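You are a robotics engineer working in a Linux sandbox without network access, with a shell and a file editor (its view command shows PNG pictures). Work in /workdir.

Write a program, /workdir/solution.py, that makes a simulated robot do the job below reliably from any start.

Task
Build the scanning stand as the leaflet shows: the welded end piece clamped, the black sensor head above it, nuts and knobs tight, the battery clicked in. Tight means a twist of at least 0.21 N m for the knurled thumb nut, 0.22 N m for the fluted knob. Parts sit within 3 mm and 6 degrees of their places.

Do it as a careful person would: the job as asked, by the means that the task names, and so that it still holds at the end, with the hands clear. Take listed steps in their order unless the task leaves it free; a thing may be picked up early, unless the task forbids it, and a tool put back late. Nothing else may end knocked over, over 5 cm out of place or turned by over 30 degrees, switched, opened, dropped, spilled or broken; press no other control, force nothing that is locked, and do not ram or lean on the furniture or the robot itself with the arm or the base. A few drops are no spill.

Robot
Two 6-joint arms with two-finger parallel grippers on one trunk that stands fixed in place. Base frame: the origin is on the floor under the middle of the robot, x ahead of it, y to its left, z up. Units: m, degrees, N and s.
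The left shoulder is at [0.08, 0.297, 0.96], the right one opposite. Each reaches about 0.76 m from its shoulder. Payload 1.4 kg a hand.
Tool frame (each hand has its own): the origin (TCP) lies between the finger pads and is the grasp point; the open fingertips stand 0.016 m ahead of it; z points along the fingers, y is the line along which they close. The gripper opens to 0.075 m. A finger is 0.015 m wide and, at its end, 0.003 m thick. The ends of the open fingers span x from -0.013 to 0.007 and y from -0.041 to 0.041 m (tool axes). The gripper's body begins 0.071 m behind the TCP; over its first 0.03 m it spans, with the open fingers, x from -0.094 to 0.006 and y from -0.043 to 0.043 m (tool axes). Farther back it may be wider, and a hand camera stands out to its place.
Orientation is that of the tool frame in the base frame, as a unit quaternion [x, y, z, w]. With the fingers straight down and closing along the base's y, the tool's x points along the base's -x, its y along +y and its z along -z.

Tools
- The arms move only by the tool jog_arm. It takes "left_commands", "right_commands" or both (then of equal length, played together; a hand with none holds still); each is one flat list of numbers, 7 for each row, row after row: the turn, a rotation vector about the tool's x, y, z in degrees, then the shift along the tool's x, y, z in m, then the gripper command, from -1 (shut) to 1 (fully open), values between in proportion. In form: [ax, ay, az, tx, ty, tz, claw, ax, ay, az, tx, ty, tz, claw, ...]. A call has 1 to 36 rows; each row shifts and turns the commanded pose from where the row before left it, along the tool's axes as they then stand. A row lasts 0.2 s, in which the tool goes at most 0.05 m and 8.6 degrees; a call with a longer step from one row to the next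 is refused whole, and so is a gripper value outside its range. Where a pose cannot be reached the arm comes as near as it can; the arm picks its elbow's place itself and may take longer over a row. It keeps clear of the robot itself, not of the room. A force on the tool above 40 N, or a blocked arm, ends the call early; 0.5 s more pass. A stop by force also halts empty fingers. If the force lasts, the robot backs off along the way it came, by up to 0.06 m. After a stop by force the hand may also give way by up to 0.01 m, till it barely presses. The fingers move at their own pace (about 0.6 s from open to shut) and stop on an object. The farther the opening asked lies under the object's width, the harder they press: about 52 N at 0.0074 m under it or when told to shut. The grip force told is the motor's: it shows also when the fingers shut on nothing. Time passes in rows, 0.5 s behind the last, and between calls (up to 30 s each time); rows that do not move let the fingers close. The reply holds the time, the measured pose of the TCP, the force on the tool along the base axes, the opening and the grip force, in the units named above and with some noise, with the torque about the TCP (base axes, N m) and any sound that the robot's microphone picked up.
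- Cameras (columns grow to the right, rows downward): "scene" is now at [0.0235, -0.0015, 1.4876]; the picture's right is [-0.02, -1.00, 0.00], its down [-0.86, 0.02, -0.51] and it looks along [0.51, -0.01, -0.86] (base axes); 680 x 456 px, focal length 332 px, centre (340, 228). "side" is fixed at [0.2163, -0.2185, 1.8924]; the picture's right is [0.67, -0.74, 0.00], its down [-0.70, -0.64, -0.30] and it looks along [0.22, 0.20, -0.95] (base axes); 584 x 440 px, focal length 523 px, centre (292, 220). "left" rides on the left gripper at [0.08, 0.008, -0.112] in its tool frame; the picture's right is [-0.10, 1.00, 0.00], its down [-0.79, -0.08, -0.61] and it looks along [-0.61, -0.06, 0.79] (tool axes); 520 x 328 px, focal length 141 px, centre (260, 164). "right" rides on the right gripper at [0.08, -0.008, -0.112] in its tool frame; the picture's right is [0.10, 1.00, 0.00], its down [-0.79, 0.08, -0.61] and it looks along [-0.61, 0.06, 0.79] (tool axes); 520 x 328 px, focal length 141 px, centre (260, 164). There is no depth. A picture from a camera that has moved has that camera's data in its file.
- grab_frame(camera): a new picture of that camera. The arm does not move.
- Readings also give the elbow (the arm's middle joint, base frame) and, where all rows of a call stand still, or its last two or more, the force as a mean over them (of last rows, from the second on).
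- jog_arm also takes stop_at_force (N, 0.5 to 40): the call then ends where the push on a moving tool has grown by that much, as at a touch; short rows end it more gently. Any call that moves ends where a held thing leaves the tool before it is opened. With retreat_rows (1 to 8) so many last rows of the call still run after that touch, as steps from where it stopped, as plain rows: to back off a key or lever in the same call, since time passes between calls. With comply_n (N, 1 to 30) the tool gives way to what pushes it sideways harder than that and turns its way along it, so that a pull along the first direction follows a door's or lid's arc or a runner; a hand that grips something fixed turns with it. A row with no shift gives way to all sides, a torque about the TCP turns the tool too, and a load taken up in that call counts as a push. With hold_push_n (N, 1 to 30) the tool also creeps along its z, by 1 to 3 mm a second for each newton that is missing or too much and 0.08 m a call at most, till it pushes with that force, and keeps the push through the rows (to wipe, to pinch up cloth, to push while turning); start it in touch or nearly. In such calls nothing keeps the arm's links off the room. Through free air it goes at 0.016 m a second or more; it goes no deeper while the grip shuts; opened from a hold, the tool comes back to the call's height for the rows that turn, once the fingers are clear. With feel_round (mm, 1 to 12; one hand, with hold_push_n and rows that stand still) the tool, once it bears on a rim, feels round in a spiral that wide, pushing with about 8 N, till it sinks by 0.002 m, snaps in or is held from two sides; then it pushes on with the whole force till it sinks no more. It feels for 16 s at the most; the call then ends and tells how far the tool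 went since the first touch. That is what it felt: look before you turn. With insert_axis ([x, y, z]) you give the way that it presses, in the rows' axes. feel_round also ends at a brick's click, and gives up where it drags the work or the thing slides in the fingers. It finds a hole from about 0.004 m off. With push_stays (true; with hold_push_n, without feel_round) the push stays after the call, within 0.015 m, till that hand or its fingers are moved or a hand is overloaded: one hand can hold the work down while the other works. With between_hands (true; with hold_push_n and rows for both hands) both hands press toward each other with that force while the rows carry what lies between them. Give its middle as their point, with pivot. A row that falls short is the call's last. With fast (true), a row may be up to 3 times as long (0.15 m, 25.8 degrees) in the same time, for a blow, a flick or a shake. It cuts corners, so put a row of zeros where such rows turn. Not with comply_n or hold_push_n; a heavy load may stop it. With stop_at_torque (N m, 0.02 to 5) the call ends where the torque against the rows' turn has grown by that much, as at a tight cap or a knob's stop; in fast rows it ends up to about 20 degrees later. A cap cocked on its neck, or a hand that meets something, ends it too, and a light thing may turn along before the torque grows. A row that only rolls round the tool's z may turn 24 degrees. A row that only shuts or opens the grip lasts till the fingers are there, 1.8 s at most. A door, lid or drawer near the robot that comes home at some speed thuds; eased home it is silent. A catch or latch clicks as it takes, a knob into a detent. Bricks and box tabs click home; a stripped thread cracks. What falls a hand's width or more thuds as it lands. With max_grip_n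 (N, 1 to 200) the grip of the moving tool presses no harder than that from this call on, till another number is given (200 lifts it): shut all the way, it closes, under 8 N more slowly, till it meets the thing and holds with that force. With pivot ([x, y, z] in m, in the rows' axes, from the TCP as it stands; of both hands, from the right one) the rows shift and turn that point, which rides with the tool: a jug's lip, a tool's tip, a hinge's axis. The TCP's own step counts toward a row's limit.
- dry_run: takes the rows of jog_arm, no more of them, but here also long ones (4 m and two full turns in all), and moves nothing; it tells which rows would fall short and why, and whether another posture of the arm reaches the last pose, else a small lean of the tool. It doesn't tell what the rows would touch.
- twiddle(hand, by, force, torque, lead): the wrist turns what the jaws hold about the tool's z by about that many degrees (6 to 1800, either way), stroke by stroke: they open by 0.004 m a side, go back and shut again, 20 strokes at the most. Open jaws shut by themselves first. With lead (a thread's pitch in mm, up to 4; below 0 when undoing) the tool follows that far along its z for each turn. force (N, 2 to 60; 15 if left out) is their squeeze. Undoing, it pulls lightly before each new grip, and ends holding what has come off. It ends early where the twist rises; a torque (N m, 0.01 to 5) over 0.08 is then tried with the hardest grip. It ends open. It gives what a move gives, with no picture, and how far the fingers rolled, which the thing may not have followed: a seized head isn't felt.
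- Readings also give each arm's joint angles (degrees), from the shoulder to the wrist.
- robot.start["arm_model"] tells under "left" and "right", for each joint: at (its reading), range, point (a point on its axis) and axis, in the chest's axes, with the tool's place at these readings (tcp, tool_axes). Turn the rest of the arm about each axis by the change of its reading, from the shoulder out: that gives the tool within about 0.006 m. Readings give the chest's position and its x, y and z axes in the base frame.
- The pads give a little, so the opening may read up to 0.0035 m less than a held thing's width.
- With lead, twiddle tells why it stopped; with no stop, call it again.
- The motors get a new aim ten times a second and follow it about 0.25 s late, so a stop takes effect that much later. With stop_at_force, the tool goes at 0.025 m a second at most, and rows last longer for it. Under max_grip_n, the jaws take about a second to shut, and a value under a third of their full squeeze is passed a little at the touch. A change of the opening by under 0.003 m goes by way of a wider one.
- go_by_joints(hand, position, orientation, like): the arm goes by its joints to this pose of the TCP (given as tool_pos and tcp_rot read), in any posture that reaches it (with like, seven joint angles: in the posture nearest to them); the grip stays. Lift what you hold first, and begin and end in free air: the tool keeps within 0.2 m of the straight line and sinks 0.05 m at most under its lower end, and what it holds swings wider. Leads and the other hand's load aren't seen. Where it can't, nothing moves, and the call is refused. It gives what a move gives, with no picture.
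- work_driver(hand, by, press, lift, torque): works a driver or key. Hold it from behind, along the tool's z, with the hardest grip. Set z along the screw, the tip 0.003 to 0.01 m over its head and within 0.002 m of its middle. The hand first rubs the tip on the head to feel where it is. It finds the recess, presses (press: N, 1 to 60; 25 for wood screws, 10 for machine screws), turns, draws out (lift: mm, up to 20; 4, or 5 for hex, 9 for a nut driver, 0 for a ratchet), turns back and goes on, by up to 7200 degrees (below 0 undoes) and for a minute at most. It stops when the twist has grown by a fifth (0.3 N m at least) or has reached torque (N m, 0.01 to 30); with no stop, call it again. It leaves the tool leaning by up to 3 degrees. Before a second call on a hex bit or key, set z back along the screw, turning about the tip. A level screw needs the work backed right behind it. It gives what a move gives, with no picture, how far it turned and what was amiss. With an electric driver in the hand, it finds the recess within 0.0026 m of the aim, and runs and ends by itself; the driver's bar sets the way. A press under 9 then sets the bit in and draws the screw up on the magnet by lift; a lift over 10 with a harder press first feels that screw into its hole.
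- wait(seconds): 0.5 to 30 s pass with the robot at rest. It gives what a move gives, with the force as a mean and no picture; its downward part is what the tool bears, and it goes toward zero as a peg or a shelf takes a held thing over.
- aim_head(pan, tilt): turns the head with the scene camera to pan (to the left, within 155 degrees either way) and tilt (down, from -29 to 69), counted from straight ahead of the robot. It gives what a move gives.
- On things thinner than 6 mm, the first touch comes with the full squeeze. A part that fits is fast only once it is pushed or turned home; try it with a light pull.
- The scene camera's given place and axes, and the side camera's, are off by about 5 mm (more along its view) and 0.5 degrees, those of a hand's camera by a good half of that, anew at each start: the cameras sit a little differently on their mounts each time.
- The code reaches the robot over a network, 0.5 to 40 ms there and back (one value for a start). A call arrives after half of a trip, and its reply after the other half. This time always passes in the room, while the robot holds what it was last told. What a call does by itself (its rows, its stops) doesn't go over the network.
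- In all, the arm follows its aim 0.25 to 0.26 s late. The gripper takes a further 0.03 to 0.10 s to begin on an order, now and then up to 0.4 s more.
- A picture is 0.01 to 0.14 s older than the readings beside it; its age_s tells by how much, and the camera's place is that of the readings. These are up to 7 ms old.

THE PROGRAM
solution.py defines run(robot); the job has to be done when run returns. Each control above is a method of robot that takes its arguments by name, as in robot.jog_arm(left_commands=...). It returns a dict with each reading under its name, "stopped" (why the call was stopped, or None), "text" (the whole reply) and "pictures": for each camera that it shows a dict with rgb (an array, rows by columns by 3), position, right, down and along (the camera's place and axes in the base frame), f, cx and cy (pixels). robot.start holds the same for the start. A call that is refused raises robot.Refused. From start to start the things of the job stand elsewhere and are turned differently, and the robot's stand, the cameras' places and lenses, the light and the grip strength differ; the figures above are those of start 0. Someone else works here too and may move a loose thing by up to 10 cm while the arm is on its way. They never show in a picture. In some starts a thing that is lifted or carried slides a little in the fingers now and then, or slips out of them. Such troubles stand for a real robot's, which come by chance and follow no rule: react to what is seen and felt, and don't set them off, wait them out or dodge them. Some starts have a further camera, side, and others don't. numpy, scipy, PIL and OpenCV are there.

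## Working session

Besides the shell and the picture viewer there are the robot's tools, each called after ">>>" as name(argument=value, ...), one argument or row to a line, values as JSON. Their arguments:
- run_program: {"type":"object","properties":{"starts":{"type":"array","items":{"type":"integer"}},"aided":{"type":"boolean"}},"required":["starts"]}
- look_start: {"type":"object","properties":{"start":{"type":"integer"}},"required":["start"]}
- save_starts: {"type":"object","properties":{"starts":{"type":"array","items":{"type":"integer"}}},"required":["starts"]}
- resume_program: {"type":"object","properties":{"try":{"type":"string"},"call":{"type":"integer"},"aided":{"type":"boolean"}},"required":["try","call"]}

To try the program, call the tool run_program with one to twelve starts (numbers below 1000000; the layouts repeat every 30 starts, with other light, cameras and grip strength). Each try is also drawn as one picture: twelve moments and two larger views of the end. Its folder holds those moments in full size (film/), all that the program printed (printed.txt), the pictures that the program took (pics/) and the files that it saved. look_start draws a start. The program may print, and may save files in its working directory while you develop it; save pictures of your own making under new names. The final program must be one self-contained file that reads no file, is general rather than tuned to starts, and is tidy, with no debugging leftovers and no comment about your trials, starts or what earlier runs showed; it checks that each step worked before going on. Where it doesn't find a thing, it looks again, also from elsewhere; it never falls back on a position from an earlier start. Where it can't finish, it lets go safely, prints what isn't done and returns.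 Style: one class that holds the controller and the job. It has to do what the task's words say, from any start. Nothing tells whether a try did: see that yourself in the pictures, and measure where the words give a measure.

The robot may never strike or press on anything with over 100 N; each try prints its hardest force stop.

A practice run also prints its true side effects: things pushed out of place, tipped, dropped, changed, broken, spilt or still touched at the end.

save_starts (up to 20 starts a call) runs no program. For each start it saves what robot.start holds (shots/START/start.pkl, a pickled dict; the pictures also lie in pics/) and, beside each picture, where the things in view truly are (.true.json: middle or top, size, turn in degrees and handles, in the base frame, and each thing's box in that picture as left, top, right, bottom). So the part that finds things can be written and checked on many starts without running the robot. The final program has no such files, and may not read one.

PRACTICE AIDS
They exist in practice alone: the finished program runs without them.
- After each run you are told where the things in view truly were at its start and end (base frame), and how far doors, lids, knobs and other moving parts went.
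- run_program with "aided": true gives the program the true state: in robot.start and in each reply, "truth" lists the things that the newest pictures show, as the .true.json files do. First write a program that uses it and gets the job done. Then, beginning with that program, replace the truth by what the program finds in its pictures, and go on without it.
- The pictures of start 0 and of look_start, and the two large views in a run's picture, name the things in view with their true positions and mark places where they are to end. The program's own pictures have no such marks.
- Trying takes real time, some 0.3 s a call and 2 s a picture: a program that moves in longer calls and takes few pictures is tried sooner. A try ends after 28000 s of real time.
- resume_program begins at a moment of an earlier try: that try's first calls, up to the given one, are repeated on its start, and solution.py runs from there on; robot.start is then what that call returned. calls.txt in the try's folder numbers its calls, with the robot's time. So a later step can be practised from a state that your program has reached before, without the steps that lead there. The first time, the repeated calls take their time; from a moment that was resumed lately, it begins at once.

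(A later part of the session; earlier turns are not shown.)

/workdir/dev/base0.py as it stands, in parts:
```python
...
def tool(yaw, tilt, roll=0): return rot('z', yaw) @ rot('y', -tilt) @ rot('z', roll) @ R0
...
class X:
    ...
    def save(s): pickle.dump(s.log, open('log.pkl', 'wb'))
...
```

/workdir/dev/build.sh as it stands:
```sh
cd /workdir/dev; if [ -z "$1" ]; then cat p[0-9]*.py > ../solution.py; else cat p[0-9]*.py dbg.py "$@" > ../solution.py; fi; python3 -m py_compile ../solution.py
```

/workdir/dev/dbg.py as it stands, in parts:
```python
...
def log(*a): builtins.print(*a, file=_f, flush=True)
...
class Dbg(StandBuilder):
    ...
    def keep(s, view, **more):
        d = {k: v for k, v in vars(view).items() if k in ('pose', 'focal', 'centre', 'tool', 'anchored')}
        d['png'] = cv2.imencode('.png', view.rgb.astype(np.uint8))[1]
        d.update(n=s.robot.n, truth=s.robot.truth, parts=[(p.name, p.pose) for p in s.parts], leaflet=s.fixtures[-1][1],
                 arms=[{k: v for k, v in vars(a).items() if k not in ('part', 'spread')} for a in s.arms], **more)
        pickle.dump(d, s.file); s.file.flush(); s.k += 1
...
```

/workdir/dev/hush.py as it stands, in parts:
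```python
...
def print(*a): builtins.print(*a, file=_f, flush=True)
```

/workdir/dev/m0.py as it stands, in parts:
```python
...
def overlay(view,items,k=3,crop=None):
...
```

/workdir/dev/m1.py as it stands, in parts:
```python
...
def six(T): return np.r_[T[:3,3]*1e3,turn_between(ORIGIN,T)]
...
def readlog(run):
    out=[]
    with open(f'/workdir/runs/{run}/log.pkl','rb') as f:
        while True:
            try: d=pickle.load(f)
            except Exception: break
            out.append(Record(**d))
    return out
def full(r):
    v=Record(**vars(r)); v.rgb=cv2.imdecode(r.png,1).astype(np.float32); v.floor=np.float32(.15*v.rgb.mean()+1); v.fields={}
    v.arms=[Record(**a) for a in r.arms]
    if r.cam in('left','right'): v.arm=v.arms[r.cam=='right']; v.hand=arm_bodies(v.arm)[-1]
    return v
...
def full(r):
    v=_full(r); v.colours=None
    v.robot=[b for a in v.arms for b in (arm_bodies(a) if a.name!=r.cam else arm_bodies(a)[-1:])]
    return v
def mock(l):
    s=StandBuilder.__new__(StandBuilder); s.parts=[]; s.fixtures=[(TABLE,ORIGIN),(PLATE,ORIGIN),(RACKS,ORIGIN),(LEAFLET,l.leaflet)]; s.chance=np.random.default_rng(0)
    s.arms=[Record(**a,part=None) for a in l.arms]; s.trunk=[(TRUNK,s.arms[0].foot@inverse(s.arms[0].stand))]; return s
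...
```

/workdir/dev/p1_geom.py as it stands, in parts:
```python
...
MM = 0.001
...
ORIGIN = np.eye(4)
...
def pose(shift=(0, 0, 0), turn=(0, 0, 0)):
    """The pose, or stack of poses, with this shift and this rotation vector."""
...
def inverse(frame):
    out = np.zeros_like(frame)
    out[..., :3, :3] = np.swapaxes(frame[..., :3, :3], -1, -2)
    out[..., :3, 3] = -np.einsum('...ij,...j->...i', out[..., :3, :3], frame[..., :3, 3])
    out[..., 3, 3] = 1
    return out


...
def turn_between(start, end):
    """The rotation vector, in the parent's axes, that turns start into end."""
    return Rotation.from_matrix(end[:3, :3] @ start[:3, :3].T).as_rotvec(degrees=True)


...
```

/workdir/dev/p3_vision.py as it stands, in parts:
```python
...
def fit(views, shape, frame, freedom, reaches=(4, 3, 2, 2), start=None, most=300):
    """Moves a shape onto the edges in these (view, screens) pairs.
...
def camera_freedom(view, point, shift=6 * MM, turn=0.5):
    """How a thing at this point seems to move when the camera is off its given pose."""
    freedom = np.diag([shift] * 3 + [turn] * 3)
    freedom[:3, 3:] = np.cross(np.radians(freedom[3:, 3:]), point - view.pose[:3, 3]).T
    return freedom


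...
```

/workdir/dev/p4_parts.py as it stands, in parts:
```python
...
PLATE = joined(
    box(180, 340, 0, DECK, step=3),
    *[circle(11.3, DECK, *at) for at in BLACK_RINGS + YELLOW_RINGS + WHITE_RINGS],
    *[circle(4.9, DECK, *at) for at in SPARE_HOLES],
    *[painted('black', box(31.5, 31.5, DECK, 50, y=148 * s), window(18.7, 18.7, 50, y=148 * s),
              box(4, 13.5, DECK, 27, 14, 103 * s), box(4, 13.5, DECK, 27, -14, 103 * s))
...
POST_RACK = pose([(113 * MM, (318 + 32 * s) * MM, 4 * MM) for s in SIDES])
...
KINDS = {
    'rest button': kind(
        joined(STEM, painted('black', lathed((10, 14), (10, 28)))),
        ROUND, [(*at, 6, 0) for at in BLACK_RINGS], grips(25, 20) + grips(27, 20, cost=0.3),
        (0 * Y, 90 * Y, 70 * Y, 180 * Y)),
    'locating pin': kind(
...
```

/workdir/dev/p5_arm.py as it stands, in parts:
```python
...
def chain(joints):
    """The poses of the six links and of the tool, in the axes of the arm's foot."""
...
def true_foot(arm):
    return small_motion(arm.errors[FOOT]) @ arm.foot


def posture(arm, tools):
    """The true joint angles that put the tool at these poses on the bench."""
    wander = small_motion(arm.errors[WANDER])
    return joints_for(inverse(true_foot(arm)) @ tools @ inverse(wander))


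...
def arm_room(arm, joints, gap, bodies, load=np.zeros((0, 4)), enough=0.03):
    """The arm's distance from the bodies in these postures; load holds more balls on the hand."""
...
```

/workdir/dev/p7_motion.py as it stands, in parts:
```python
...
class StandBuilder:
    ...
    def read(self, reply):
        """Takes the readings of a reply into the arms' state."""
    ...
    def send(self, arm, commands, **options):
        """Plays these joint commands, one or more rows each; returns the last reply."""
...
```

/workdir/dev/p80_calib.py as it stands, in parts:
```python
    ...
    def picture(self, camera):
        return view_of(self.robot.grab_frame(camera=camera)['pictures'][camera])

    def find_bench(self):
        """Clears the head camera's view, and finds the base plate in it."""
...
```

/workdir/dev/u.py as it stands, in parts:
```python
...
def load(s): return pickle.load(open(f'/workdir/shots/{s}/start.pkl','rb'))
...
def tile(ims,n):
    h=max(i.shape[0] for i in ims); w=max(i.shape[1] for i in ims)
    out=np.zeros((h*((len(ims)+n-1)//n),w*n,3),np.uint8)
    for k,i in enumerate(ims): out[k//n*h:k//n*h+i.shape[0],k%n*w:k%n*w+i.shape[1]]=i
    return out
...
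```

```bash
cd /workdir/dev; ls ../runs/010_start26/pics | head -8; cat ../runs/010_start26/pics/*left.json | head -30; cat > an20.py <<'E'
from m1 import *
import json
np.set_printoptions(precision=1)
for s in (26,15,24):
    L=readlog(f'010_start{s}'); F=sorted(f for f in glob.glob(f'/workdir/runs/010_start{s}/pics/*.json') if 'true' not in f and '/000' not in f)
    print(s,len(L),len(F))
    for i,(l,f) in enumerate(zip(L,F)):
        if l.cam=='scene': continue
        a=Record(**l.arms[l.cam=='right']); j=json.load(open(f)); p=(a.stand@chain(a.joints)[-1]@a.mount)[:3,3]
        k=[k for k in j if 'pos' in k][0]; d=(np.array(j[k])-p)*1e3
        if np.linalg.norm(d)>.5 or i<4: print(i,d,a.joints,a.command-a.joints)
E
python3 an20.py
```

```text
000_left.json
000_left.png
000_right.json
000_right.png
000_scene.json
000_scene.png
000_side.json
000_side.png
{"position": [0.1777, 0.4804, 1.0922], "right": [0.0907, 0.9958, 0.0105], "down": [0.7876, -0.0782, 0.6112], "along": [0.6094, -0.0472, -0.7914], "f": 141.2, "cx": 260.0, "cy": 164.0, "age_s": 0.024}{"position": [0.3553, -0.0115, 0.9465], "right": [0.7748, 0.6311, 0.0378], "down": [0.0514, -0.1224, 0.9912], "along": [0.6302, -0.7659, -0.1273], "f": 141.2, "cx": 260.0, "cy": 164.0, "age_s": 0.015}{"position": [0.5322, 0.1606, 0.8744], "right": [0.9193, 0.0046, -0.3937], "down": [0.3736, 0.305, 0.876], "along": [0.1241, -0.9523, 0.2786], "f": 141.2, "cx": 260.0, "cy": 164.0, "age_s": 0.039}{"position": [0.4565, 0.1862, 0.9061], "right": [0.4456, -0.2073, 0.8709], "down": [-0.8191, 0.2983, 0.4901], "along": [-0.3613, -0.9317, -0.0369], "f": 141.2, "cx": 260.0, "cy": 164.0, "age_s": 0.019}{"position": [0.2233, -0.0479, 0.9037], "right": [0.0013, 0.5014, -0.8652], "down": [-0.1783, 0.8515, 0.4932], "along": [0.984, 0.1536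, 0.0905], "f": 141.2, "cx": 260.0, "cy": 164.0, "age_s": 0.015}{"position": [0.24, -0.0525, 0.9586], "right": [0.3279, -0.0696, 0.9421], "down": [-0.7276, -0.6547, 0.2049], "along": [0.6026, -0.7526, -0.2653], "f": 141.2, "cx": 260.0, "cy": 164.0, "age_s": 0.044}{"position": [0.3855, 0.1142, 0.9097], "right": [-0.2269, 0.8274, -0.5137], "down": [0.5696, 0.5405, 0.6192], "along": [0.7901, -0.152, -0.5939], "f": 141.2, "cx": 260.0, "cy": 164.0, "age_s": 0.044}{"position": [0.2764, -0.2371, 0.8867], "right": [-0.3899, 0.8276, -0.4039], "down": [-0.3076, 0.2963, 0.9042], "along": [0.868, 0.4768, 0.1391], "f": 141.2, "cx": 260.0, "cy": 164.0, "age_s": 0.038}{"position": [0.6079, 0.3366, 0.8611], "right": [-0.2228, 0.3766, -0.8992], "down": [-0.1848, 0.8893, 0.4183], "along": [0.9572, 0.2593, -0.1285], "f": 141.2, "cx": 260.0, "cy": 164.0, "age_s": 0.033}{"position": [0.671, 0.1352, 0.8403], "right": [-0.7573, 0.5805, -0.2992], "down": [-0.3912, -0.0363, 0.9196], "along": [0.5229, 0.8135, 0.2545], "f": 141.2, "cx": 260.0, "cy": 164.0, "age_s": 0.038}{"position": [0.5446, 0.1976, 0.8836], "right": [0.6021, -0.0576, 0.7964], "down": [-0.7791, -0.2604, 0.5703], "along": [0.1745, -0.9638, -0.2017], "f": 141.2, "cx": 260.0, "cy": 164.0, "age_s": 0.013}{"position": [0.518, -0.0456, 0.8105], "right": [-0.646, 0.5035, -0.5738], "down": [-0.6373, 0.0581, 0.7684], "along": [0.4202, 0.8621, 0.2834], "f": 141.2, "cx": 260.0, "cy": 164.0, "age_s": 0.016}{"position": [0.4279, 0.1252, 0.8865], "right": [0.5546, 0.7315, 0.3968], "down": [0.1263, -0.5453, 0.8287], "along": [0.8225, -0.4094, -0.3948], "f": 141.2, "cx": 260.0, "cy": 164.0, "age_s": 0.024}{"position": [0.5043, 0.2878, 0.8572], "right": [0.9057, 0.1755, 0.3859], "down": [-0.3948, 0.0181, 0.9186], "along": [0.1543, -0.9843, 0.0856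], "f": 141.2, "cx": 260.0, "cy": 164.0, "age_s": 0.025}{"position": [0.3254, 0.2577, 0.8996], "right": [-0.7867, 0.6172, 0.0067], "down": [0.3876, 0.4854, 0.7837], "along": [0.4804, 0.6192, -0.6211], "f": 141.2, "cx": 260.0, "cy": 164.0, "age_s": 0.018}{"position": [0.446, 0.434, 0.8517], "right": [0.8805, 0.3463, -0.3238], "down": [0.2991, 0.124, 0.9461], "along": [0.3678, -0.9299, 0.0056], "f": 141.2, "cx": 260.0, "cy": 164.0, "age_s": 0.015}{"position": [0.4651, 0.1626, 0.9109], "right": [0.7076, 0.6211, 0.337], "down": [0.2805, -0.6847, 0.6727], "along": [0.6485, -0.3815, -0.6587], "f": 141.2, "cx": 260.0, "cy": 164.0, "age_s": 0.019}{"position": [0.5012, 0.4001, 0.8521], "right": [0.7948, 0.6019, -0.078], "down": [-0.0332, 0.1714, 0.9846], "along": [0.6061, -0.78, 0.1563], "f": 141.2, "cx": 260.0, "cy": 164.0, "age_s": 0.046}{"position": [0.4935, 0.2233, 0.9008], "right": [-0.9112, 0.2188, -0.349], "down": [-0.1537, 0.6054, 0.7809], "along": [0.3822, 0.7652, -0.518], "f": 141.2, "cx": 260.0, "cy": 164.0, "age_s": 0.037}{"position": [0.544, 0.4989, 0.8695], "right": [0.7184, 0.6937, 0.0514], "down": [-0.0252, -0.0479, 0.9985], "along": [0.6952, -0.7186, -0.0169], "f": 141.2, "cx": 260.0, "cy": 164.0, "age_s": 0.044}{"position": [0.6941, 0.3511, 0.8681], "right": [0.7026, 0.3462, 0.6217], "down": [-0.6265, -0.1134, 0.7711], "along": [0.3374, -0.9313, 0.1372], "f": 141.2, "cx": 260.0, "cy": 164.0, "age_s": 0.036}{"position": [0.6041, 0.1079, 0.8408], "right": [-0.0525, 0.9898, -0.1321], "down": [-0.267, 0.1136, 0.9571], "along": [0.9623, 0.0855, 0.2582], "f": 141.2, "cx": 260.0, "cy": 164.0, "age_s": 0.043}{"position": [0.4828, 0.3778, 0.8997], "right": [0.8968, -0.0044, 0.4426], "down": [-0.4226, -0.3051, 0.8534], "along": [0.1312, -0.9524, -0.2754], "f": 141.2, "cx":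 260.0, "cy": 164.0, "age_s": 0.033}{"position": [0.4313, 0.1251, 0.8465], "right": [-0.7469, 0.6546, -0.117], "down": [-0.1239, 0.0358, 0.9917], "along": [0.6533, 0.7552, 0.0543], "f": 141.2, "cx": 260.0, "cy": 164.0, "age_s": 0.046}{"position": [0.4366, 0.3577, 0.9061], "right": [-0.3432, 0.9353, -0.0864], "down": [0.5161, 0.2646, 0.8147], "along": [0.7848, 0.2349, -0.5734], "f": 141.2, "cx": 260.0, "cy": 164.0, "age_s": 0.031}{"position": [0.4494, 0.0876, 0.8422], "right": [-0.8141, 0.5258, -0.2463], "down": [-0.3755, -0.1532, 0.9141], "along": [0.4429, 0.8367, 0.3222], "f": 141.2, "cx": 260.0, "cy": 164.0, "age_s": 0.029}{"position": [0.4559, 0.21, 1.0132], "right": [-0.1828, 0.9347, 0.3046], "down": [0.3932, -0.2145, 0.8941], "along": [0.9011, 0.2832, -0.3283], "f": 141.2, "cx": 260.0, "cy": 164.0, "age_s": 0.02}{"position": [0.6043, 0.4177, 0.9907], "right": [0.6522, 0.0413, 0.7569], "down": [-0.7554, 0.1197, 0.6442], "along": [-0.064, -0.992, 0.1093], "f": 141.2, "cx": 260.0, "cy": 164.0, "age_s": 0.037}{"position": [0.563, 0.3191, 1.0123], "right": [0.7781, 0.1691, 0.6048], "down": [-0.5504, -0.2803, 0.7865], "along": [0.3027, -0.9449, -0.1251], "f": 141.2, "cx": 260.0, "cy": 164.0, "age_s": 0.015}{"position": [0.4789, -0.0303, 0.9739], "right": [-0.654, 0.6178, -0.4366], "down": [-0.3817, 0.2288, 0.8955], "along": [0.6531, 0.7523, 0.0861], "f": 141.2, "cx": 260.0, "cy": 164.0, "age_s": 0.045}{"position": [0.4091, 0.4313, 0.8798], "right": [-0.1931, 0.9808, -0.0278], "down": [0.4373, 0.1113, 0.8924], "along": [0.8784, 0.1602, -0.4504], "f": 141.2, "cx": 260.0, "cy": 164.0, "age_s": 0.034}{"position": [0.5233, 0.2563, 0.852], "right": [-0.9399, -0.0, -0.3414], "down": [-0.3408, -0.0564, 0.9384], "along": [-0.0193, 0.9984, 0.053], "f": 141.2, "cx": 260.0, "cy": 164.0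, "age_s": 0.042}{"position": [0.4563, 0.3616, 0.871], "right": [-0.8878, 0.4142, -0.2006], "down": [0.074, 0.5588, 0.826], "along": [0.4542, 0.7184, -0.5268], "f": 141.2, "cx": 260.0, "cy": 164.0, "age_s": 0.043}{"position": [0.576, 0.5026, 0.8429], "right": [0.8787, 0.458, 0.1348], "down": [-0.0287, -0.2312, 0.9725], "along": [0.4766, -0.8583, -0.1901], "f": 141.2, "cx": 260.0, "cy": 164.0, "age_s": 0.041}26 47 47
1 [ 0.0 -0.0 -0.0] [-47.3  36.8 -12.7 -69.0  -1.0   1.5] [-0.3  0.6 -0.3 -0.5  0.4  0.5]
2 [ 0.2  1.4  1.3] [-14.0  72.5 -65.2 -24.6 -70.6 -41.4] [ 0.2 -0.5  2.2 -0.8 -0.7 -0.4]
3 [-0.5  1.7 -1.7] [ -21.0   14.3   53.1 -125.6  -51.3  -87.5] [-0.1 -0.7  0.5 -0.5  0.3 -0.9]
4 [ 1.1  1.0  1.3] [ -53.4   17.3   59.0 -151.1   28.3   75.6] [-0.1  0.1  0.6 -0.3  0.2  0.4]
5 [ 0.2  0.7 -2.2] [-77.4  43.0   0.0 -92.4  59.0 -48.1] [-0.2  0.7 -0.5  0.4  0.4 -0.8]
6 [ 2.2  0.3  0.6] [-15.5  40.1   3.2 -67.7 -21.1  43.4] [ 0.1  0.5 -0.3 -0.4 -0.3  0.1]
7 [ 1.8 -0.5  0.9] [-67.3  58.0 -39.5 -38.2  62.0 100.3] [-0.1  1.3 -1.7  1.4  0.5  0.8]
9 [-0.6  2.1 -0.3] [ -19.3   20.7   48.1 -121.3   60.3  -52.2] [-0.3 -0.8  0.3 -0.2  0.6 -0.2]
10 [ 0.4 -0.0 -0.7] [ -2.5  47.1 -25.0 -19.3  47.7  60.1] [ 0.1  0.6 -0.3  0.6 -0.2  0.4]
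11 [ 1.4  0.4 -0.3] [  20.9   10.9   67.5 -143.9   23.9   56.1] [ 0.2 -0.4  0.5 -1.0 -0.4 -0.2]
13 [ 0.4  3.1  0.4] [ 10.2  15.7  12.8 -30.6  -0.8 -98.4] [-0.0 -0.7 -0.8  0.7  0.3 -0.4]
14 [-0.2  0.5  0.8] [ 63.9  67.9 -41.6 -14.9 -70.2 -15.0] [ 0.2  0.5  0.6 -0.5 -0.6  0.4]
15 [ 1.7  1.1  1.4] [ 16.4  74.2 -39.3 -99.1 -34.8  64.4] [-0.1  1.5 -1.6 -0.3 -0.5  0.6]
16 [ 2.3  0.0  0.8] [-13.9  78.1 -64.3 -66.5  53.5  55.7] [-0.1  0.3  0.5 -0.5  0.3 -0.1]
17 [-0.6  1.3 -1.6] [ -23.6   37.3   20.3 -115.3  -17.8  -73.1] [-0.1  1.0  0.4 -0.4 -0.4 -0.5]
18 [ 1.8  0.2  1.1] [-38.8  55.1 -10.4 -77.1  73.1  98.2] [-0.1  0.7 -0.6 -0.1 -0.3 -0.3]
19 [ 0.3 -0.5 -0.4] [-32.0  47.2 -12.5 -65.2  18.2 -10.2] [ 0.2 -1.1  0.1  0.0 -0.5 -0.6]
20 [-0.7  0.8 -0.6] [ -6.1  29.7  20.8 -92.4 -48.2 -60.5] [ 0.1 -0.9  0.5 -0.7 -0.4 -0.3]
21 [ 3.2  0.3 -0.1] [  7.5  21.1  29.1 -59.9  10.0  49.0] [ 0.1  0.5 -0.3  0.2  0.3  0.5]
22 [-0.3  0.7  0.5] [ 15.2  52.2 -21.5 -19.9 -54.1 -74.4] [ 0.3  0.6 -0.2  0.3 -0.6 -0.4]
23 [-0.1 -0.8 -1.0] [-27.1  62.2 -41.3 -35.8  15.1 -19.5] [ 0.0  1.5 -1.7  1.0  0.2  0.2]
24 [-0.5  0.1  0.2] [ 12.1  42.5  -3.7 -73.9 -54.1 -38.4] [-0.4  0.6 -0.4 -0.8  0.4  0.6]
25 [ 2.3  1.3  0.5] [  3.8  34.9   8.1 -67.8  12.1  79.0] [-0.1  0.9 -0.7 -0.8  0.2  0.6]
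27 [-0.7  0.5 -1.3] [  0.6  63.4 -34.9 -89.0 -42.3 -57.2] [-0.0  1.2 -0.3 -0.7 -0.0 -0.4]
28 [ 1.0 -0.6  0.5] [-17.6  63.5 -32.9 -97.2  16.2  20.6] [-0.0  1.2 -0.5 -0.6  0.2  0.5]
30 [ 0.1  2.4 -0.7] [ -1.6  55.7 -38.7 -15.8 -51.1 -82.5] [ 0.5  0.8 -0.5  0.5 -0.5 -0.3]
31 [-0.7  0.7 -0.9] [  0.8  23.6  21.0 -70.1 -34.8 -85.6] [ 0.1  0.9  0.4 -0.5 -0.4 -0.7]
32 [ 2.5  0.0  0.1] [-21.2  30.4  18.5 -80.4  48.7  64.6] [-0.1  0.8 -0.5 -0.1  0.3  0.4]
33 [ 2.1 -0.6 -0.1] [ 12.4  47.6 -17.3 -48.0  -2.4  14.4] [ 0.2  1.4  0.7 -0.9 -0.7 -0.3]
34 [ 2.6 -0.0  0.4] [-30.3  33.7  13.3 -68.6  70.9  87.8] [-0.3  0.8  0.5 -0.5  0.5  0.3]
35 [ 2.0 -0.9 -0.4] [-12.6  44.9 -40.8 -29.6  26.8  17.9] [ 0.4  0.5 -0.2  0.2 -0.9 -0.5]
36 [-0.3  1.3 -1.7] [  12.7   32.9  -10.6  -57.0  -67.9 -100.4] [ 0.2 -1.0  0.5 -0.7 -0.8 -0.1]
37 [-0.4  0.7 -1.4] [ -6.4  27.0  -6.4 -68.2 -30.4 -67.2] [-0.1 -1.2  0.5 -0.5  0.4  0.8]
38 [ 2.0  0.1  1.2] [-35.4  36.9 -19.0 -53.9  53.7  83.3] [-0.2  0.8 -0.8  0.9  0.3  0.8]
39 [ 0.4 -0.1 -0.3] [ 67.8 -20.9  42.3 -55.4 -21.3   1.6] [ 0.6 -0.5  0.6 -0.6 -0.6 -0.3]
40 [ 1.3  0.8 -0.5] [  7.7  42.7 -17.7 -21.2  55.2  93.5] [-0.3  0.7 -0.4  0.6  0.5  0.8]
41 [ 0.4  2.9 -0.2] [ -8.8  70.8 -55.7 -74.5  -5.3 -79.6] [ 0.2  1.1 -0.8  0.8 -0.5 -0.7]
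42 [ 1.2  0.4  0.5] [-19.0  59.8 -24.7 -92.7  50.0 103.4] [-0.1 -1.5  0.6 -0.4  0.5  0.8]
43 [ 2.0 -0.5  0.5] [ 19.6  42.6  -4.3 -63.4  -5.0  -1.4] [-0.0  0.7  0.7 -0.3 -0.5 -0.1]
44 [ 2.8  0.8  0.8] [ -2.7  35.7   8.2 -60.1  56.4 100.1] [-0.2 -0.7  0.0  0.7  0.5  0.7]
45 [ 2.7  0.8  0.2] [ 21.0  42.4   0.8 -65.2   5.7  50.5] [ 0.1  0.9 -0.4 -0.2 -0.4 -0.4]
46 [-0.2 -0.5  0.0] [ 15.3  74.5 -62.0 -30.3 -38.4 -68.9] [-0.3  1.4 -1.2  0.8 -0.3 -0.0]
15 49 49
1 [-0.0  0.0  0.0] [-32.8  27.7   3.9 -76.0  -0.7   2.2] [-0.1  0.9  0.3 -0.6  0.3  0.1]
2 [ 0.4  0.8 -0.2] [  2.8  63.7 -55.9 -19.9 -55.5 -18.3] [ 0.3  1.9 -1.0  1.4 -0.4 -0.6]
3 [ 1.3  1.0 -0.4] [  -1.9    8.0   61.0 -122.7  -52.7  -89.5] [-0.5 -0.4  0.6 -1.3  0.4  0.1]
4 [-0.7 -0.9 -0.0] [-60.9  66.8 -54.7 -17.6  52.4  22.4] [-0.3  1.0 -0.6  0.8  0.6  0.6]
5 [-0.5 -0.4 -0.0] [-66.3  62.8 -45.8 -22.5  59.5  -3.6] [-0.4 -0.3 -1.3  0.8  0.7 -0.3]
7 [-0.3 -1.9 -0.2] [ -24.0   26.9   55.8 -141.2   21.9   78.3] [ 0.1  0.5  0.1  0.1 -0.3  0.4]
9 [-0.0 -2.2 -1.0] [ -50.9   38.3   20.0 -105.5   65.4   91.8] [-0.5 -0.9  0.1  0.9  0.5  0.8]
11 [ 0.4 -1.0 -0.7] [  69.6   28.0   28.0 -111.8  -68.9   32.9] [ 0.3  0.6  0.1 -0.2 -0.3  0.2]
12 [ 0.2 -1.5  0.4] [ 56.9  56.5 -58.6 -30.8 -39.0  39.1] [-0.3  1.0 -1.9  1.4  0.6  0.4]
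13 [ 2.0 -1.9 -0.8] [  27.8   32.6   48.8 -152.3   34.6   86.1] [-0.2 -0.9  0.3 -1.1  0.8  0.3]
14 [ 0.7  0.7  1.0] [  40.5   23.3   44.1 -120.5  -22.7  -85.2] [ 0.4 -1.1 -0.4  0.7 -0.5 -0.6]
15 [ 0.7 -2.1 -0.1] [ 19.1  64.8 -55.0 -12.2  59.6  70.8] [-0.2  0.1  0.9 -0.6  0.5  0.1]
16 [ 0.1 -0.1  1.1] [  -2.9   39.3    6.4 -101.2   64.6  -57.9] [-0.2 -1.6  1.2 -1.7  0.4 -1.0]
17 [-0.2 -1.3  0.3] [-13.8   5.4  47.6 -79.8  22.9  -1.5] [-0.5 -0.7  0.3 -0.3  0.7  0.5]
18 [ 1.0  0.4  0.5] [ 14.5  20.1  26.6 -51.7 -29.3 -91.9] [ 0.1  0.7 -0.6  0.5 -0.5 -0.1]
19 [ 0.1 -1.6  0.5] [  9.9  43.4  -4.1 -66.5   0.2  29.5] [-0.4  0.9 -0.6 -0.5  0.6  0.7]
20 [ 1.0  0.7 -0.5] [ 23.7  48.0  -5.6 -62.9 -63.5 -87.7] [ 0.3  0.5  0.0 -0.5 -0.6 -0.1]
21 [-0.3 -0.6  0.1] [-10.8   7.4  46.6 -93.5  10.1 -20.8] [-0.5 -0.6  0.3 -0.3  0.6  0.8]
22 [ 0.9 -2.4  0.2] [-22.8  38.4   2.8 -40.5  33.5  69.2] [-0.5  1.1 -0.9  1.0  0.7  0.9]
24 [ 1.0 -2.7 -1.0] [-13.6  46.8  -3.4 -88.8  60.0  65.3] [-0.3  1.1  0.4 -0.9  0.7  0.4]
25 [-0.1 -1.8 -0.4] [ -8.1  34.5   5.1 -68.0  47.5  15.9] [ 0.3 -1.1  0.6  0.4 -0.4 -0.4]
26 [ 1.4  0.6  0.4] [  4.7  54.9 -43.2  -9.5 -32.5 -97.9] [ 0.3  0.8 -0.3  0.4 -0.5 -0.7]
27 [ 0.2 -0.9  0.5] [   9.1    9.0   68.2 -123.0   10.2  -75.2] [-0.0 -0.7  0.7 -0.8  0.6  0.2]
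28 [ 1.6 -2.5  0.0] [ 11.3  64.1 -43.1 -10.0  43.9  82.2] [ 0.1  0.8  0.3  0.1  0.5  0.9]
29 [ 1.2  0.6  0.2] [ -1.6  29.4  10.2 -63.0 -33.8 -82.9] [-0.4 -0.8  0.3 -0.7 -0.3 -0.2]
30 [ 0.9 -2.6 -0.4] [-21.7  46.9 -13.0 -32.1  55.1 100.9] [-0.3  1.0  0.4 -0.7  0.4  0.5]
31 [ 0.5  1.1  0.3] [  4.4 -10.6  48.8 -77.0  -8.3 -25.2] [ 0.4 -1.0  0.8 -0.8 -0.8 -0.6]
32 [ 0.3 -1.6  0.4] [ -7.5  49.4 -34.7 -13.7  28.4  71.0] [-0.3  1.2 -1.3  1.3  0.7  0.7]
33 [ 0.1 -1.1  0.5] [ 13.8  34.5   7.0 -68.4   0.6 -26.0] [-0.5  0.7  0.5 -0.6  0.0 -0.2]
34 [ 1.5 -2.9 -0.2] [ -5.5  49.8 -22.8 -26.4  46.9 101.3] [-0.3  1.0 -0.6  0.3  0.6  0.8]
35 [ 0.8 -2.0  0.9] [ 21.5  45.9  -8.3 -50.9   3.0  50.1] [ 0.3 -0.8  0.3 -0.6 -0.5 -0.5]
36 [ 0.6  0.3 -0.5] [ 22.9  38.7   6.8 -73.8 -45.0 -92.9] [ 0.1 -1.0  0.4 -0.7 -0.5 -0.3]
37 [ 1.3 -2.0  0.8] [ 14.9  45.4 -29.6 -15.8   2.6  93.3] [-0.2  0.3  0.2 -0.0  0.5  0.2]
38 [ 0.4  0.4 -0.0] [ 23.1  53.0 -42.7 -34.8 -43.1 -85.2] [ 0.1  0.2  0.8 -1.4 -0.2 -0.1]
39 [-0.1 -1.1  0.3] [ -4.7  49.8 -44.1 -42.0  26.5 -19.8] [-0.3 -1.0  0.5 -1.5  0.1  0.3]
40 [ 0.1 -2.1 -0.9] [-18.8  44.9 -28.2 -69.5  51.9  49.0] [-0.4 -1.0  0.5 -0.8  0.8  0.7]
41 [ 0.2 -0.1  0.5] [-13.3  19.2   1.4 -41.9 -10.5 -11.2] [-0.2 -0.8  0.5  0.4 -0.1  0.0]
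42 [-0.5 -1.2 -0.9] [-75.5  45.8 -21.1 -30.7  65.3  89.5] [-0.4  1.9 -1.9  2.1  0.6  1.9]
43 [-0.0 -1.0 -0.0] [-19.5  24.5  12.4 -59.8  25.1  80.0] [ 0.2  0.6  0.9 -0.9  0.4  0.2]
44 [ 2.1  1.5 -0.5] [ 11.8  51.5 -26.1 -22.3 -61.5 -92.2] [ 0.4  0.6 -0.3  0.9 -0.5 -1.0]
45 [ 0.1 -0.9  0.1] [ 27.3  79.5 -70.4 -34.1  -8.3 -17.6] [  1.6 -10.2  16.9  -8.9  -2.6   0.2]
46 [-0.0 -0.9  0.5] [ 27.0  83.0 -74.7 -32.2  -8.2 -17.6] [-14.6 -34.6  65.5 -56.3  62.0  78.3]
47 [ 0.2 -0.8  1.2] [ 27.0  78.6 -72.2 -36.3  -8.3 -18.0] [-23.9 -18.1  23.7 -34.7  11.5  68.0]
48 [ 0.0 -1.2  0.2] [ 27.1  78.8 -71.0 -35.5  -8.3 -18.1] [ -2.7 -14.6  31.1 -46.8 -34.9  35.8]
24 47 47
1 [ 0.0  0.0  0.0] [-39.6  22.6  13.2 -79.6  -0.0   2.3] [-0.2  0.9  0.3 -0.8  0.4  0.3]
2 [-0.0  1.3  0.2] [ -3.1  49.8 -23.2 -38.4 -69.2 -47.8] [ 0.3  0.9 -0.6  0.9 -1.0 -1.0]
3 [ 0.5  1.5 -2.1] [  -9.5    2.8   67.8 -127.2  -51.8  -92.5] [-0.2 -0.3  0.2 -0.7  0.4 -0.4]
4 [ 0.5 -0.8 -1.8] [-77.3  21.7  17.4 -66.1  74.1  15.3] [-0.2  0.9 -1.0  0.5  0.5  0.5]
5 [ 0.5 -0.6 -1.4] [-53.9  72.6 -62.7 -15.7  43.6  16.5] [ 0.4  0.9  0.6  0.3 -0.7 -0.2]
6 [ 0.3  1.2 -2.5] [ -62.6   15.5   61.8 -143.7   42.0  -67.1] [-0.4 -0.3  0.6 -1.5 -0.0 -0.5]
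7 [ 2.7 -0.7  0.4] [-21.1  52.5 -38.7 -27.2  -3.6  60.6] [ 0.4  0.7 -0.7  0.7 -0.8  0.3]
9 [-0.5  1.8  0.0] [  -4.2   29.3   37.4 -122.3   58.0  -60.3] [-0.1 -1.3  0.6 -0.5  0.3 -0.6]
10 [ 1.1 -0.1  0.3] [  74.1    8.6   67.6 -131.2  -45.2   55.9] [ 0.2 -0.4  0.3 -0.4 -0.2  0.3]
12 [ 2.0 -0.0  0.3] [  31.9   10.6   64.0 -150.0   25.4   86.2] [ 0.4 -0.8  0.8 -1.0 -0.5  0.5]
13 [ 0.3  2.7  0.6] [ 24.7   0.3  35.4 -92.3  -3.3 -86.8] [-0.3 -0.7 -0.9  0.7 -0.4 -0.6]
14 [ 1.4  0.2 -1.1] [  9.6   0.7  27.3 -37.0  63.9  68.2] [-0.6  0.5 -0.7  0.9  0.7  0.9]
15 [ 1.3  1.0  1.1] [  36.9   38.3   40.7 -148.2   -6.3   83.8] [-0.1  0.7  0.9 -1.1 -0.5  0.2]
16 [-0.2 -0.2 -0.4] [ 39.0  64.5 -48.7 -30.0 -56.6 -75.7] [ 0.3  0.6 -0.0  0.1 -0.7 -0.4]
17 [-0.0  0.8 -2.0] [  -8.2   59.7  -22.9 -103.6  -11.6  -64.5] [-0.1  0.9 -0.5 -0.5  0.6  0.4]
18 [ 1.7 -0.8  0.3] [ -16.0   58.3  -15.0 -112.1   37.8   37.2] [-0.2  0.5  0.7 -0.5  0.4  0.6]
19 [ 3.1  0.3  0.3] [ -4.1  32.2  10.7 -57.1  32.1  86.5] [ 0.3  0.6 -0.1  0.2 -0.7  0.0]
20 [-0.2  1.1 -1.9] [  18.5   24.1   44.1 -104.1  -66.8 -102.0] [ 0.4 -1.1  0.2  0.6 -0.8 -1.1]
21 [ 1.9  0.5  0.3] [ 25.3  71.2 -51.6 -54.3 -29.5  48.7] [ 0.1  0.5  0.7 -0.5 -0.6  0.4]
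22 [-0.4  0.9 -1.4] [ 25.5  69.1 -48.2 -54.6 -59.9 -80.6] [ 0.3 -0.9 -0.7  1.2 -0.8 -1.4]
23 [ 1.3 -0.6 -1.9] [-17.9  59.0 -27.3 -92.1  52.9 -27.1] [-0.1  1.0  0.3 -0.2  0.6  0.5]
24 [ 2.3 -0.7  0.3] [-20.2  58.6 -29.5 -76.3  50.2  60.6] [-0.3 -1.3 -1.0  1.3 -0.5  0.6]
25 [-1.0  1.0 -1.2] [-19.2  21.3  29.3 -82.7  -6.9 -53.0] [ 0.3 -1.0  0.7  0.5 -0.7 -0.5]
26 [ 2.0 -0.6  0.0] [-34.3  30.4  27.2 -97.5  65.8  72.9] [-0.2  0.4 -0.1 -0.1  0.4  0.3]
27 [ 3.0 -0.8 -1.0] [ 11.5  14.4  30.5 -73.1  51.5  19.0] [ 0.2 -0.8 -0.5  1.5 -0.6 -0.0]
28 [ 0.5 -0.4 -0.0] [ 36.1  46.3 -13.7 -36.8 -22.9 -58.5] [ 0.4  0.8 -0.6  0.9 -0.7 -0.5]
30 [ 1.2  2.2 -1.1] [ -0.5  40.7  -8.1 -50.7 -65.5 -88.0] [ 0.1  0.9 -0.4 -0.5 -0.4  0.1]
31 [-0.5  1.5 -0.9] [ -3.9  24.3  22.4 -74.3 -32.1 -83.4] [-0.1  0.7 -0.1  0.0 -0.6 -0.5]
32 [ 2.8 -0.8  0.3] [-26.0  31.8  17.5 -79.2  51.6  67.2] [-0.1  0.6  0.3 -0.2  0.5  0.6]
33 [-0.3 -0.1 -0.6] [-18.0  29.6  14.8 -84.0  -5.9 -24.5] [ 0.4 -0.9 -0.8 -0.1 -0.8 -0.7]
34 [ 2.7  0.1  0.7] [-16.6  52.6 -34.0 -37.4  32.6  93.1] [ 0.2  0.8 -0.5  0.7  0.7  0.5]
35 [ 0.5 -0.8 -0.3] [ 10.4  55.8 -58.3 -27.9   1.1 -28.9] [ 0.2  1.4 -2.1  1.5 -0.4 -0.5]
36 [ 2.6 -1.1 -0.8] [-24.1  55.3 -34.0 -55.4  72.5  54.6] [-0.2  1.9 -2.7  1.3  0.3  0.7]
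37 [ 3.1 -0.0  0.3] [ 10.0  35.7 -18.6 -33.3   3.8  48.4] [ 0.2  0.9 -0.9  1.2 -0.5 -0.2]
38 [ 2.7 -0.3  0.4] [-26.6  36.4 -17.5 -51.5  56.7  86.8] [-0.2  0.6 -0.0 -0.3  0.6  0.5]
39 [-0.4  0.9 -1.4] [-82.3  33.3 -10.8 -26.3  43.3  -0.4] [-0.2 -0.4 -0.0  0.6 -0.6 -0.4]
40 [-0.4  1.7 -0.5] [-16.6  49.1 -42.4 -18.5 -43.4 -71.6] [ 0.0  1.2 -1.1  0.6 -0.6 -0.1]
41 [ 1.5 -0.4 -0.1] [  4.8   7.8  35.2 -74.8  26.3  82.0] [ 0.2 -0.7  0.4 -0.4  0.7  0.5]
42 [ 0.2  2.3 -0.5] [ 39.3  58.4 -34.3 -13.8 -68.2 -95.9] [ 0.1  0.4  1.0 -1.3 -0.6  0.2]
43 [ 2.4 -0.4 -1.9] [  5.0  31.4  26.2 -58.4  67.5  17.6] [-0.2  0.6 -0.1  0.3  0.8  0.4]
45 [ 1.9 -0.3  0.9] [ 24.1  70.1 -52.6 -42.3 -24.9  20.2] [-0.1  1.3 -1.5  0.9 -0.4  0.5]
46 [ 2.1  0.5  0.7] [  -0.3   30.3   35.9 -117.0   47.5   85.6] [ 0.0  0.3  0.3 -0.4  0.5 -0.1]
```

```bash
cd /workdir/dev; cat > an20.py <<'E'
from m1 import *
import json
np.set_printoptions(precision=2)
for s in (26,15,24,19):
    L=readlog(f'010_start{s}'); F=sorted(f for f in glob.glob(f'/workdir/runs/010_start{s}/pics/*.json') if 'true' not in f and '/000' not in f)
    A=[];b=[];Rs=[];Rc=[]
    for i,(l,f) in enumerate(zip(L,F)):
        if l.cam!='left' or i>44: continue
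        a=Record(**l.arms[0]); j=json.load(open(f)); T=a.stand@chain(a.joints)[-1]
        A.append(np.c_[T[:3,:3],np.eye(3)]); b.append(np.array(j['position'])-T[:3,3]); Rs.append(T[:3,:3]); Rc.append(np.array([j['right'],j['down'],j['along']]).T)
    x=np.linalg.lstsq(np.vstack(A),np.hstack(b),rcond=None)[0]; print(s,'fit',x*1e3,np.std(np.vstack(A)@x-np.hstack(b))*1e3)
    m=np.array([R.T@d for R,d in zip(Rc,b)]); print('   in camera axes',m.mean(0)*1e3,m.std(0)*1e3)
    r=Rotation.from_matrix([a.T@c for a,c in zip(Rs,Rc)]); print('   mount rot std',(r.mean().inv()*r).as_rotvec(degrees=True).std(0))
for s in range(6):
    d=u.load(s)
    for h,k in(('left',1),):
        T=chain((np.delete(d[h+'_joint angles'],2)-(0,0,90,90,90,0))*(-k,1,1,1,k,k))[-1]; R=Rotation.from_quat(d[h+'_tcp_rot']).as_matrix()
        print(s,turn_between(T,R),(d[h+'_tool_pos']-T[:3,3]-(.06,.3*k,.96))*1e3, R.T@(np.array(d['pictures'][h]['position'])-d[h+'_tool_pos'])*1e3)
E
python3 an20.py
```

```text
26 fit [  80.07    7.86 -111.55    1.28    1.11   -0.69] 0.17736883411384044
   in camera axes [   0.66    3.97 -136.90] [ 0.71  0.76  1.07]
   mount rot std [ 0.07  0.05  0.06]
15 fit [  80.07    7.84 -111.59    1.40   -0.95   -0.72] 0.1572848729685327
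   in camera axes [  -0.40    4.07 -136.50] [ 0.91  0.67  0.83]
   mount rot std [ 0.05  0.06  0.07]
24 fit [  80.04    7.83 -111.55    1.55    0.95   -0.83] 0.19508050018896833
   in camera axes [   0.55    3.67 -136.57] [ 0.92  0.76  0.93]
   mount rot std [ 0.07  0.06  0.07]
19 fit [  79.99    7.81 -111.56   -0.78   -1.20   -0.57] 0.16162784906101205
   in camera axes [  -0.52    4.41 -137.76] [ 0.62  0.60  1.02]
   mount rot std [ 0.04  0.05  0.07]
0 [-0.03  0.04 -0.03] [ 0.14  0.15 -0.13] [  80.13    9.28 -110.92]
1 [-0.02  0.09 -0.02] [-0.20  0.17 -0.05] [  81.11    8.88 -110.88]
2 [-0.04 -0.05 -0.03] [-0.26 -0.21  0.25] [  81.35    7.56 -110.80]
3 [ 0.04 -0.03  0.03] [ 0.08 -0.04 -0.05] [  80.96    7.98 -111.06]
4 [-0.08  0.17  0.03] [-0.27  0.04 -0.01] [  79.22    7.00 -110.76]
5 [ 0.06  0.03 -0.11] [-0.12 -0.16 -0.10] [  81.97    7.75 -110.79]
```

```bash
cd /workdir/dev; cat > an21.py <<'E'
from m1 import *
ims=[]
for s,d in ((26,[4.8,.1,9.8,-.4,-2.4,0]),(15,[4.3,.8,7.7,.2,-2.9,-.1])):
    v=full(readlog(f'010_start{s}')[2])
    for k in (0,1):
        if k:
            P=pose(turn=-np.array(d[3:]))@v.pose; P[:3,3]=v.pose[:3,3]-np.array(d[:3])*MM; v.pose=P
        f=fit([(v,[v.hand])],PLATE,ORIGIN,camera_freedom(v,PLATE.middle,.03,5),(3,2,2,2),most=500); print(s,k,f.found,six(f.pose))
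        ims.append(overlay(v,[(PLATE,ORIGIN,[])],4)[:400,700:1450])
u.save('a',u.tile(ims,2))
E
python3 an21.py
```

```text
26 0 0.9449339207048458 [ 0.04 -0.23 -0.31  0.03  0.02 -0.02]
26 1 0.44966442953020136 [-2.61 -0.24 -0.34  0.36  0.28 -0.38]
15 0 0.9188034188034188 [ 0.22  0.09 -0.50  0.06  0.05 -0.01]
15 1 0.29894736842105263 [-1.39  2.15  1.95  0.02  0.69 -0.22]
```

View /workdir/v/a.png

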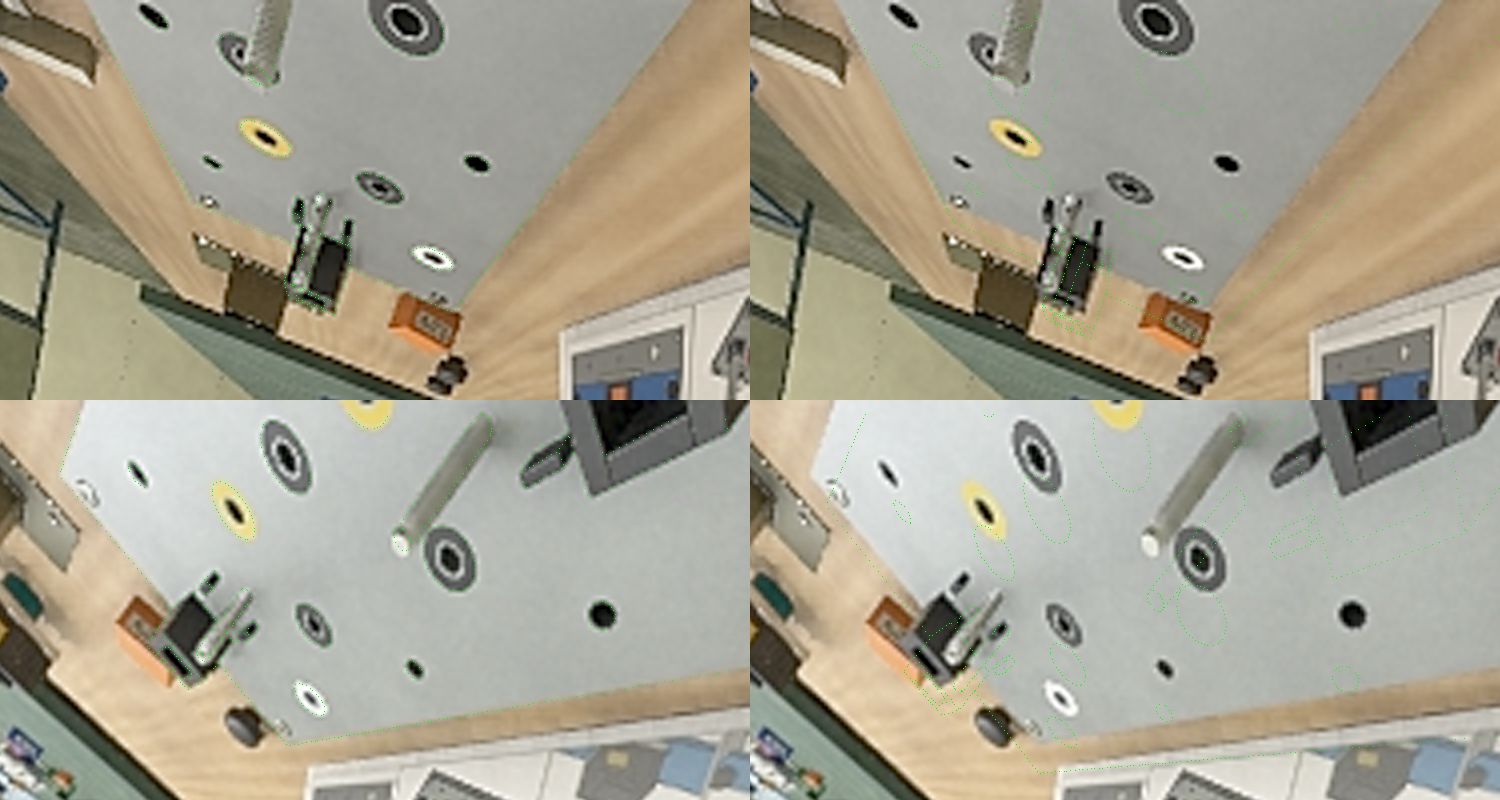

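```bash
cd /workdir/dev; cat > an22.py <<'E'
from m1 import *
for s in (26,15):
    L=readlog(f'010_start{s}'); v=full(L[2]); m=mock(L[2]); a=m.arms[0]; q=posture(a,a.tool)
    print(s,'tool',six(a.tool),'leaflet',six(L[2].leaflet),'force',a.force,a.moment,'prev',L[1].arms[0]['force'],L[1].arms[0]['moment'])
    print('  joints at',[(true_foot(a)@f)[:3,3].round(3).tolist() for f in chain(q)[2:5]])
    print('  room',[round(float(arm_room(a,q[None],.075,[b],enough=.2)[0]),3) for b in m.fixtures+[(KINDS['square post'].shape,F) for F in POST_RACK]])
E
python3 an22.py; sed -n 7,13p ../runs/010_start26/calls.txt | cut -c1-150;  sed -n 7,13p ../runs/010_start15/calls.txt | cut -c1-150; sed -n 7,13p ../runs/010_start24/calls.txt | cut -c1-150
```

```text
26 tool [ 62.23 126.32 179.27  71.24 102.20 -78.68] leaflet [200.00  24.00   0.00   2.09  29.95  -7.82] force [-3.90 -0.10  0.70] [ 0.01 -0.01  0.06] prev [-1.70  2.10  0.80] [ 0.06  0.04 -0.01]
  joints at [[-0.172, 0.331, 0.302], [0.071, 0.274, 0.338], [0.097, 0.269, 0.269]]
  room [0.12, 0.119, 0.105, 0.168, 0.075, 0.038]
15 tool [ 39.10 145.97 192.01  32.07 133.34 -67.01] leaflet [128.00   4.00   0.00  -0.26  30.00   0.98] force [ 4.00 -0.10  2.40] [ 0.06  0.06  0.05] prev [-0.80  0.00  0.70] [-0.01  0.03 -0.08]
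  joints at [[-0.237, 0.258, 0.344], [0.013, 0.274, 0.374], [0.037, 0.276, 0.304]]
  room [0.155, 0.114, 0.162, 0.116, 0.115, 0.067]
7 16.5 s jog_arm
8 16.5 s grab_frame
9 20.6 s jog_arm
10 20.7 s grab_frame
11 26.1 s jog_arm
12 26.1 s grab_frame
13 33.0 s jog_arm
7 14.4 s jog_arm
8 14.4 s grab_frame
9 18.3 s jog_arm
10 18.3 s grab_frame
11 23.8 s jog_arm
12 23.8 s grab_frame
13 29.8 s jog_arm
7 15.6 s jog_arm
8 15.6 s grab_frame
9 19.9 s jog_arm
10 19.9 s grab_frame
11 24.8 s jog_arm
12 24.9 s grab_frame
13 30.8 s jog_arm
```

```bash
cd /workdir/dev; cat > e7.py <<'E'
def run(robot):
    s=Dbg(robot); v=s.find_bench(); s.keep(v,cam='scene'); a=s.arms[0]
    def go(q):
        q=np.array(q,float); n=int(np.abs(q-a.command).max()/7)+2
        s.send(a,list(np.linspace(a.command,q,n)[1:])+[q]); shot()
    def shot():
        v=s.picture('left'); v.anchored=False; v.tool=a.tool
        if a.mount is None: a.mount=inverse(a.stand@chain(a.joints)[-1])@v.pose
        v.pose=a.tool@a.mount; s.keep(v,cam='left'); log(s.k,a.joints,s.robot.last['stopped'])
    go([-10,5,5,-60,0,0]); go([-33,28,4,-76,-1,2]); go([3,64,-56,-20,-55,-18]); s.read(s.robot.wait(seconds=3)); shot()
    go([3,64,-56,-26,-55,-18]); go([3,64,-56,-20,-55,-18]); go([3,64,-56,-12,-55,-18]);  go([3,64,-56,-12,-55,-70]); go([3,64,-56,-12,-30,-70])
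    for p in (-40,-25,-15,-8,0,8,15,8,0,-8,-15,-25,-40,0): go([-40,40,-15,p-25,0,0])
    go([-2,8,61,-123,-53,-89]); go([-30,20,10,-70,0,0]); go([-61,67,-55,-18,52,22]); go([-66,63,-46,-23,60,-4])
E
sh build.sh e7.py
```

```text
(no output)
```

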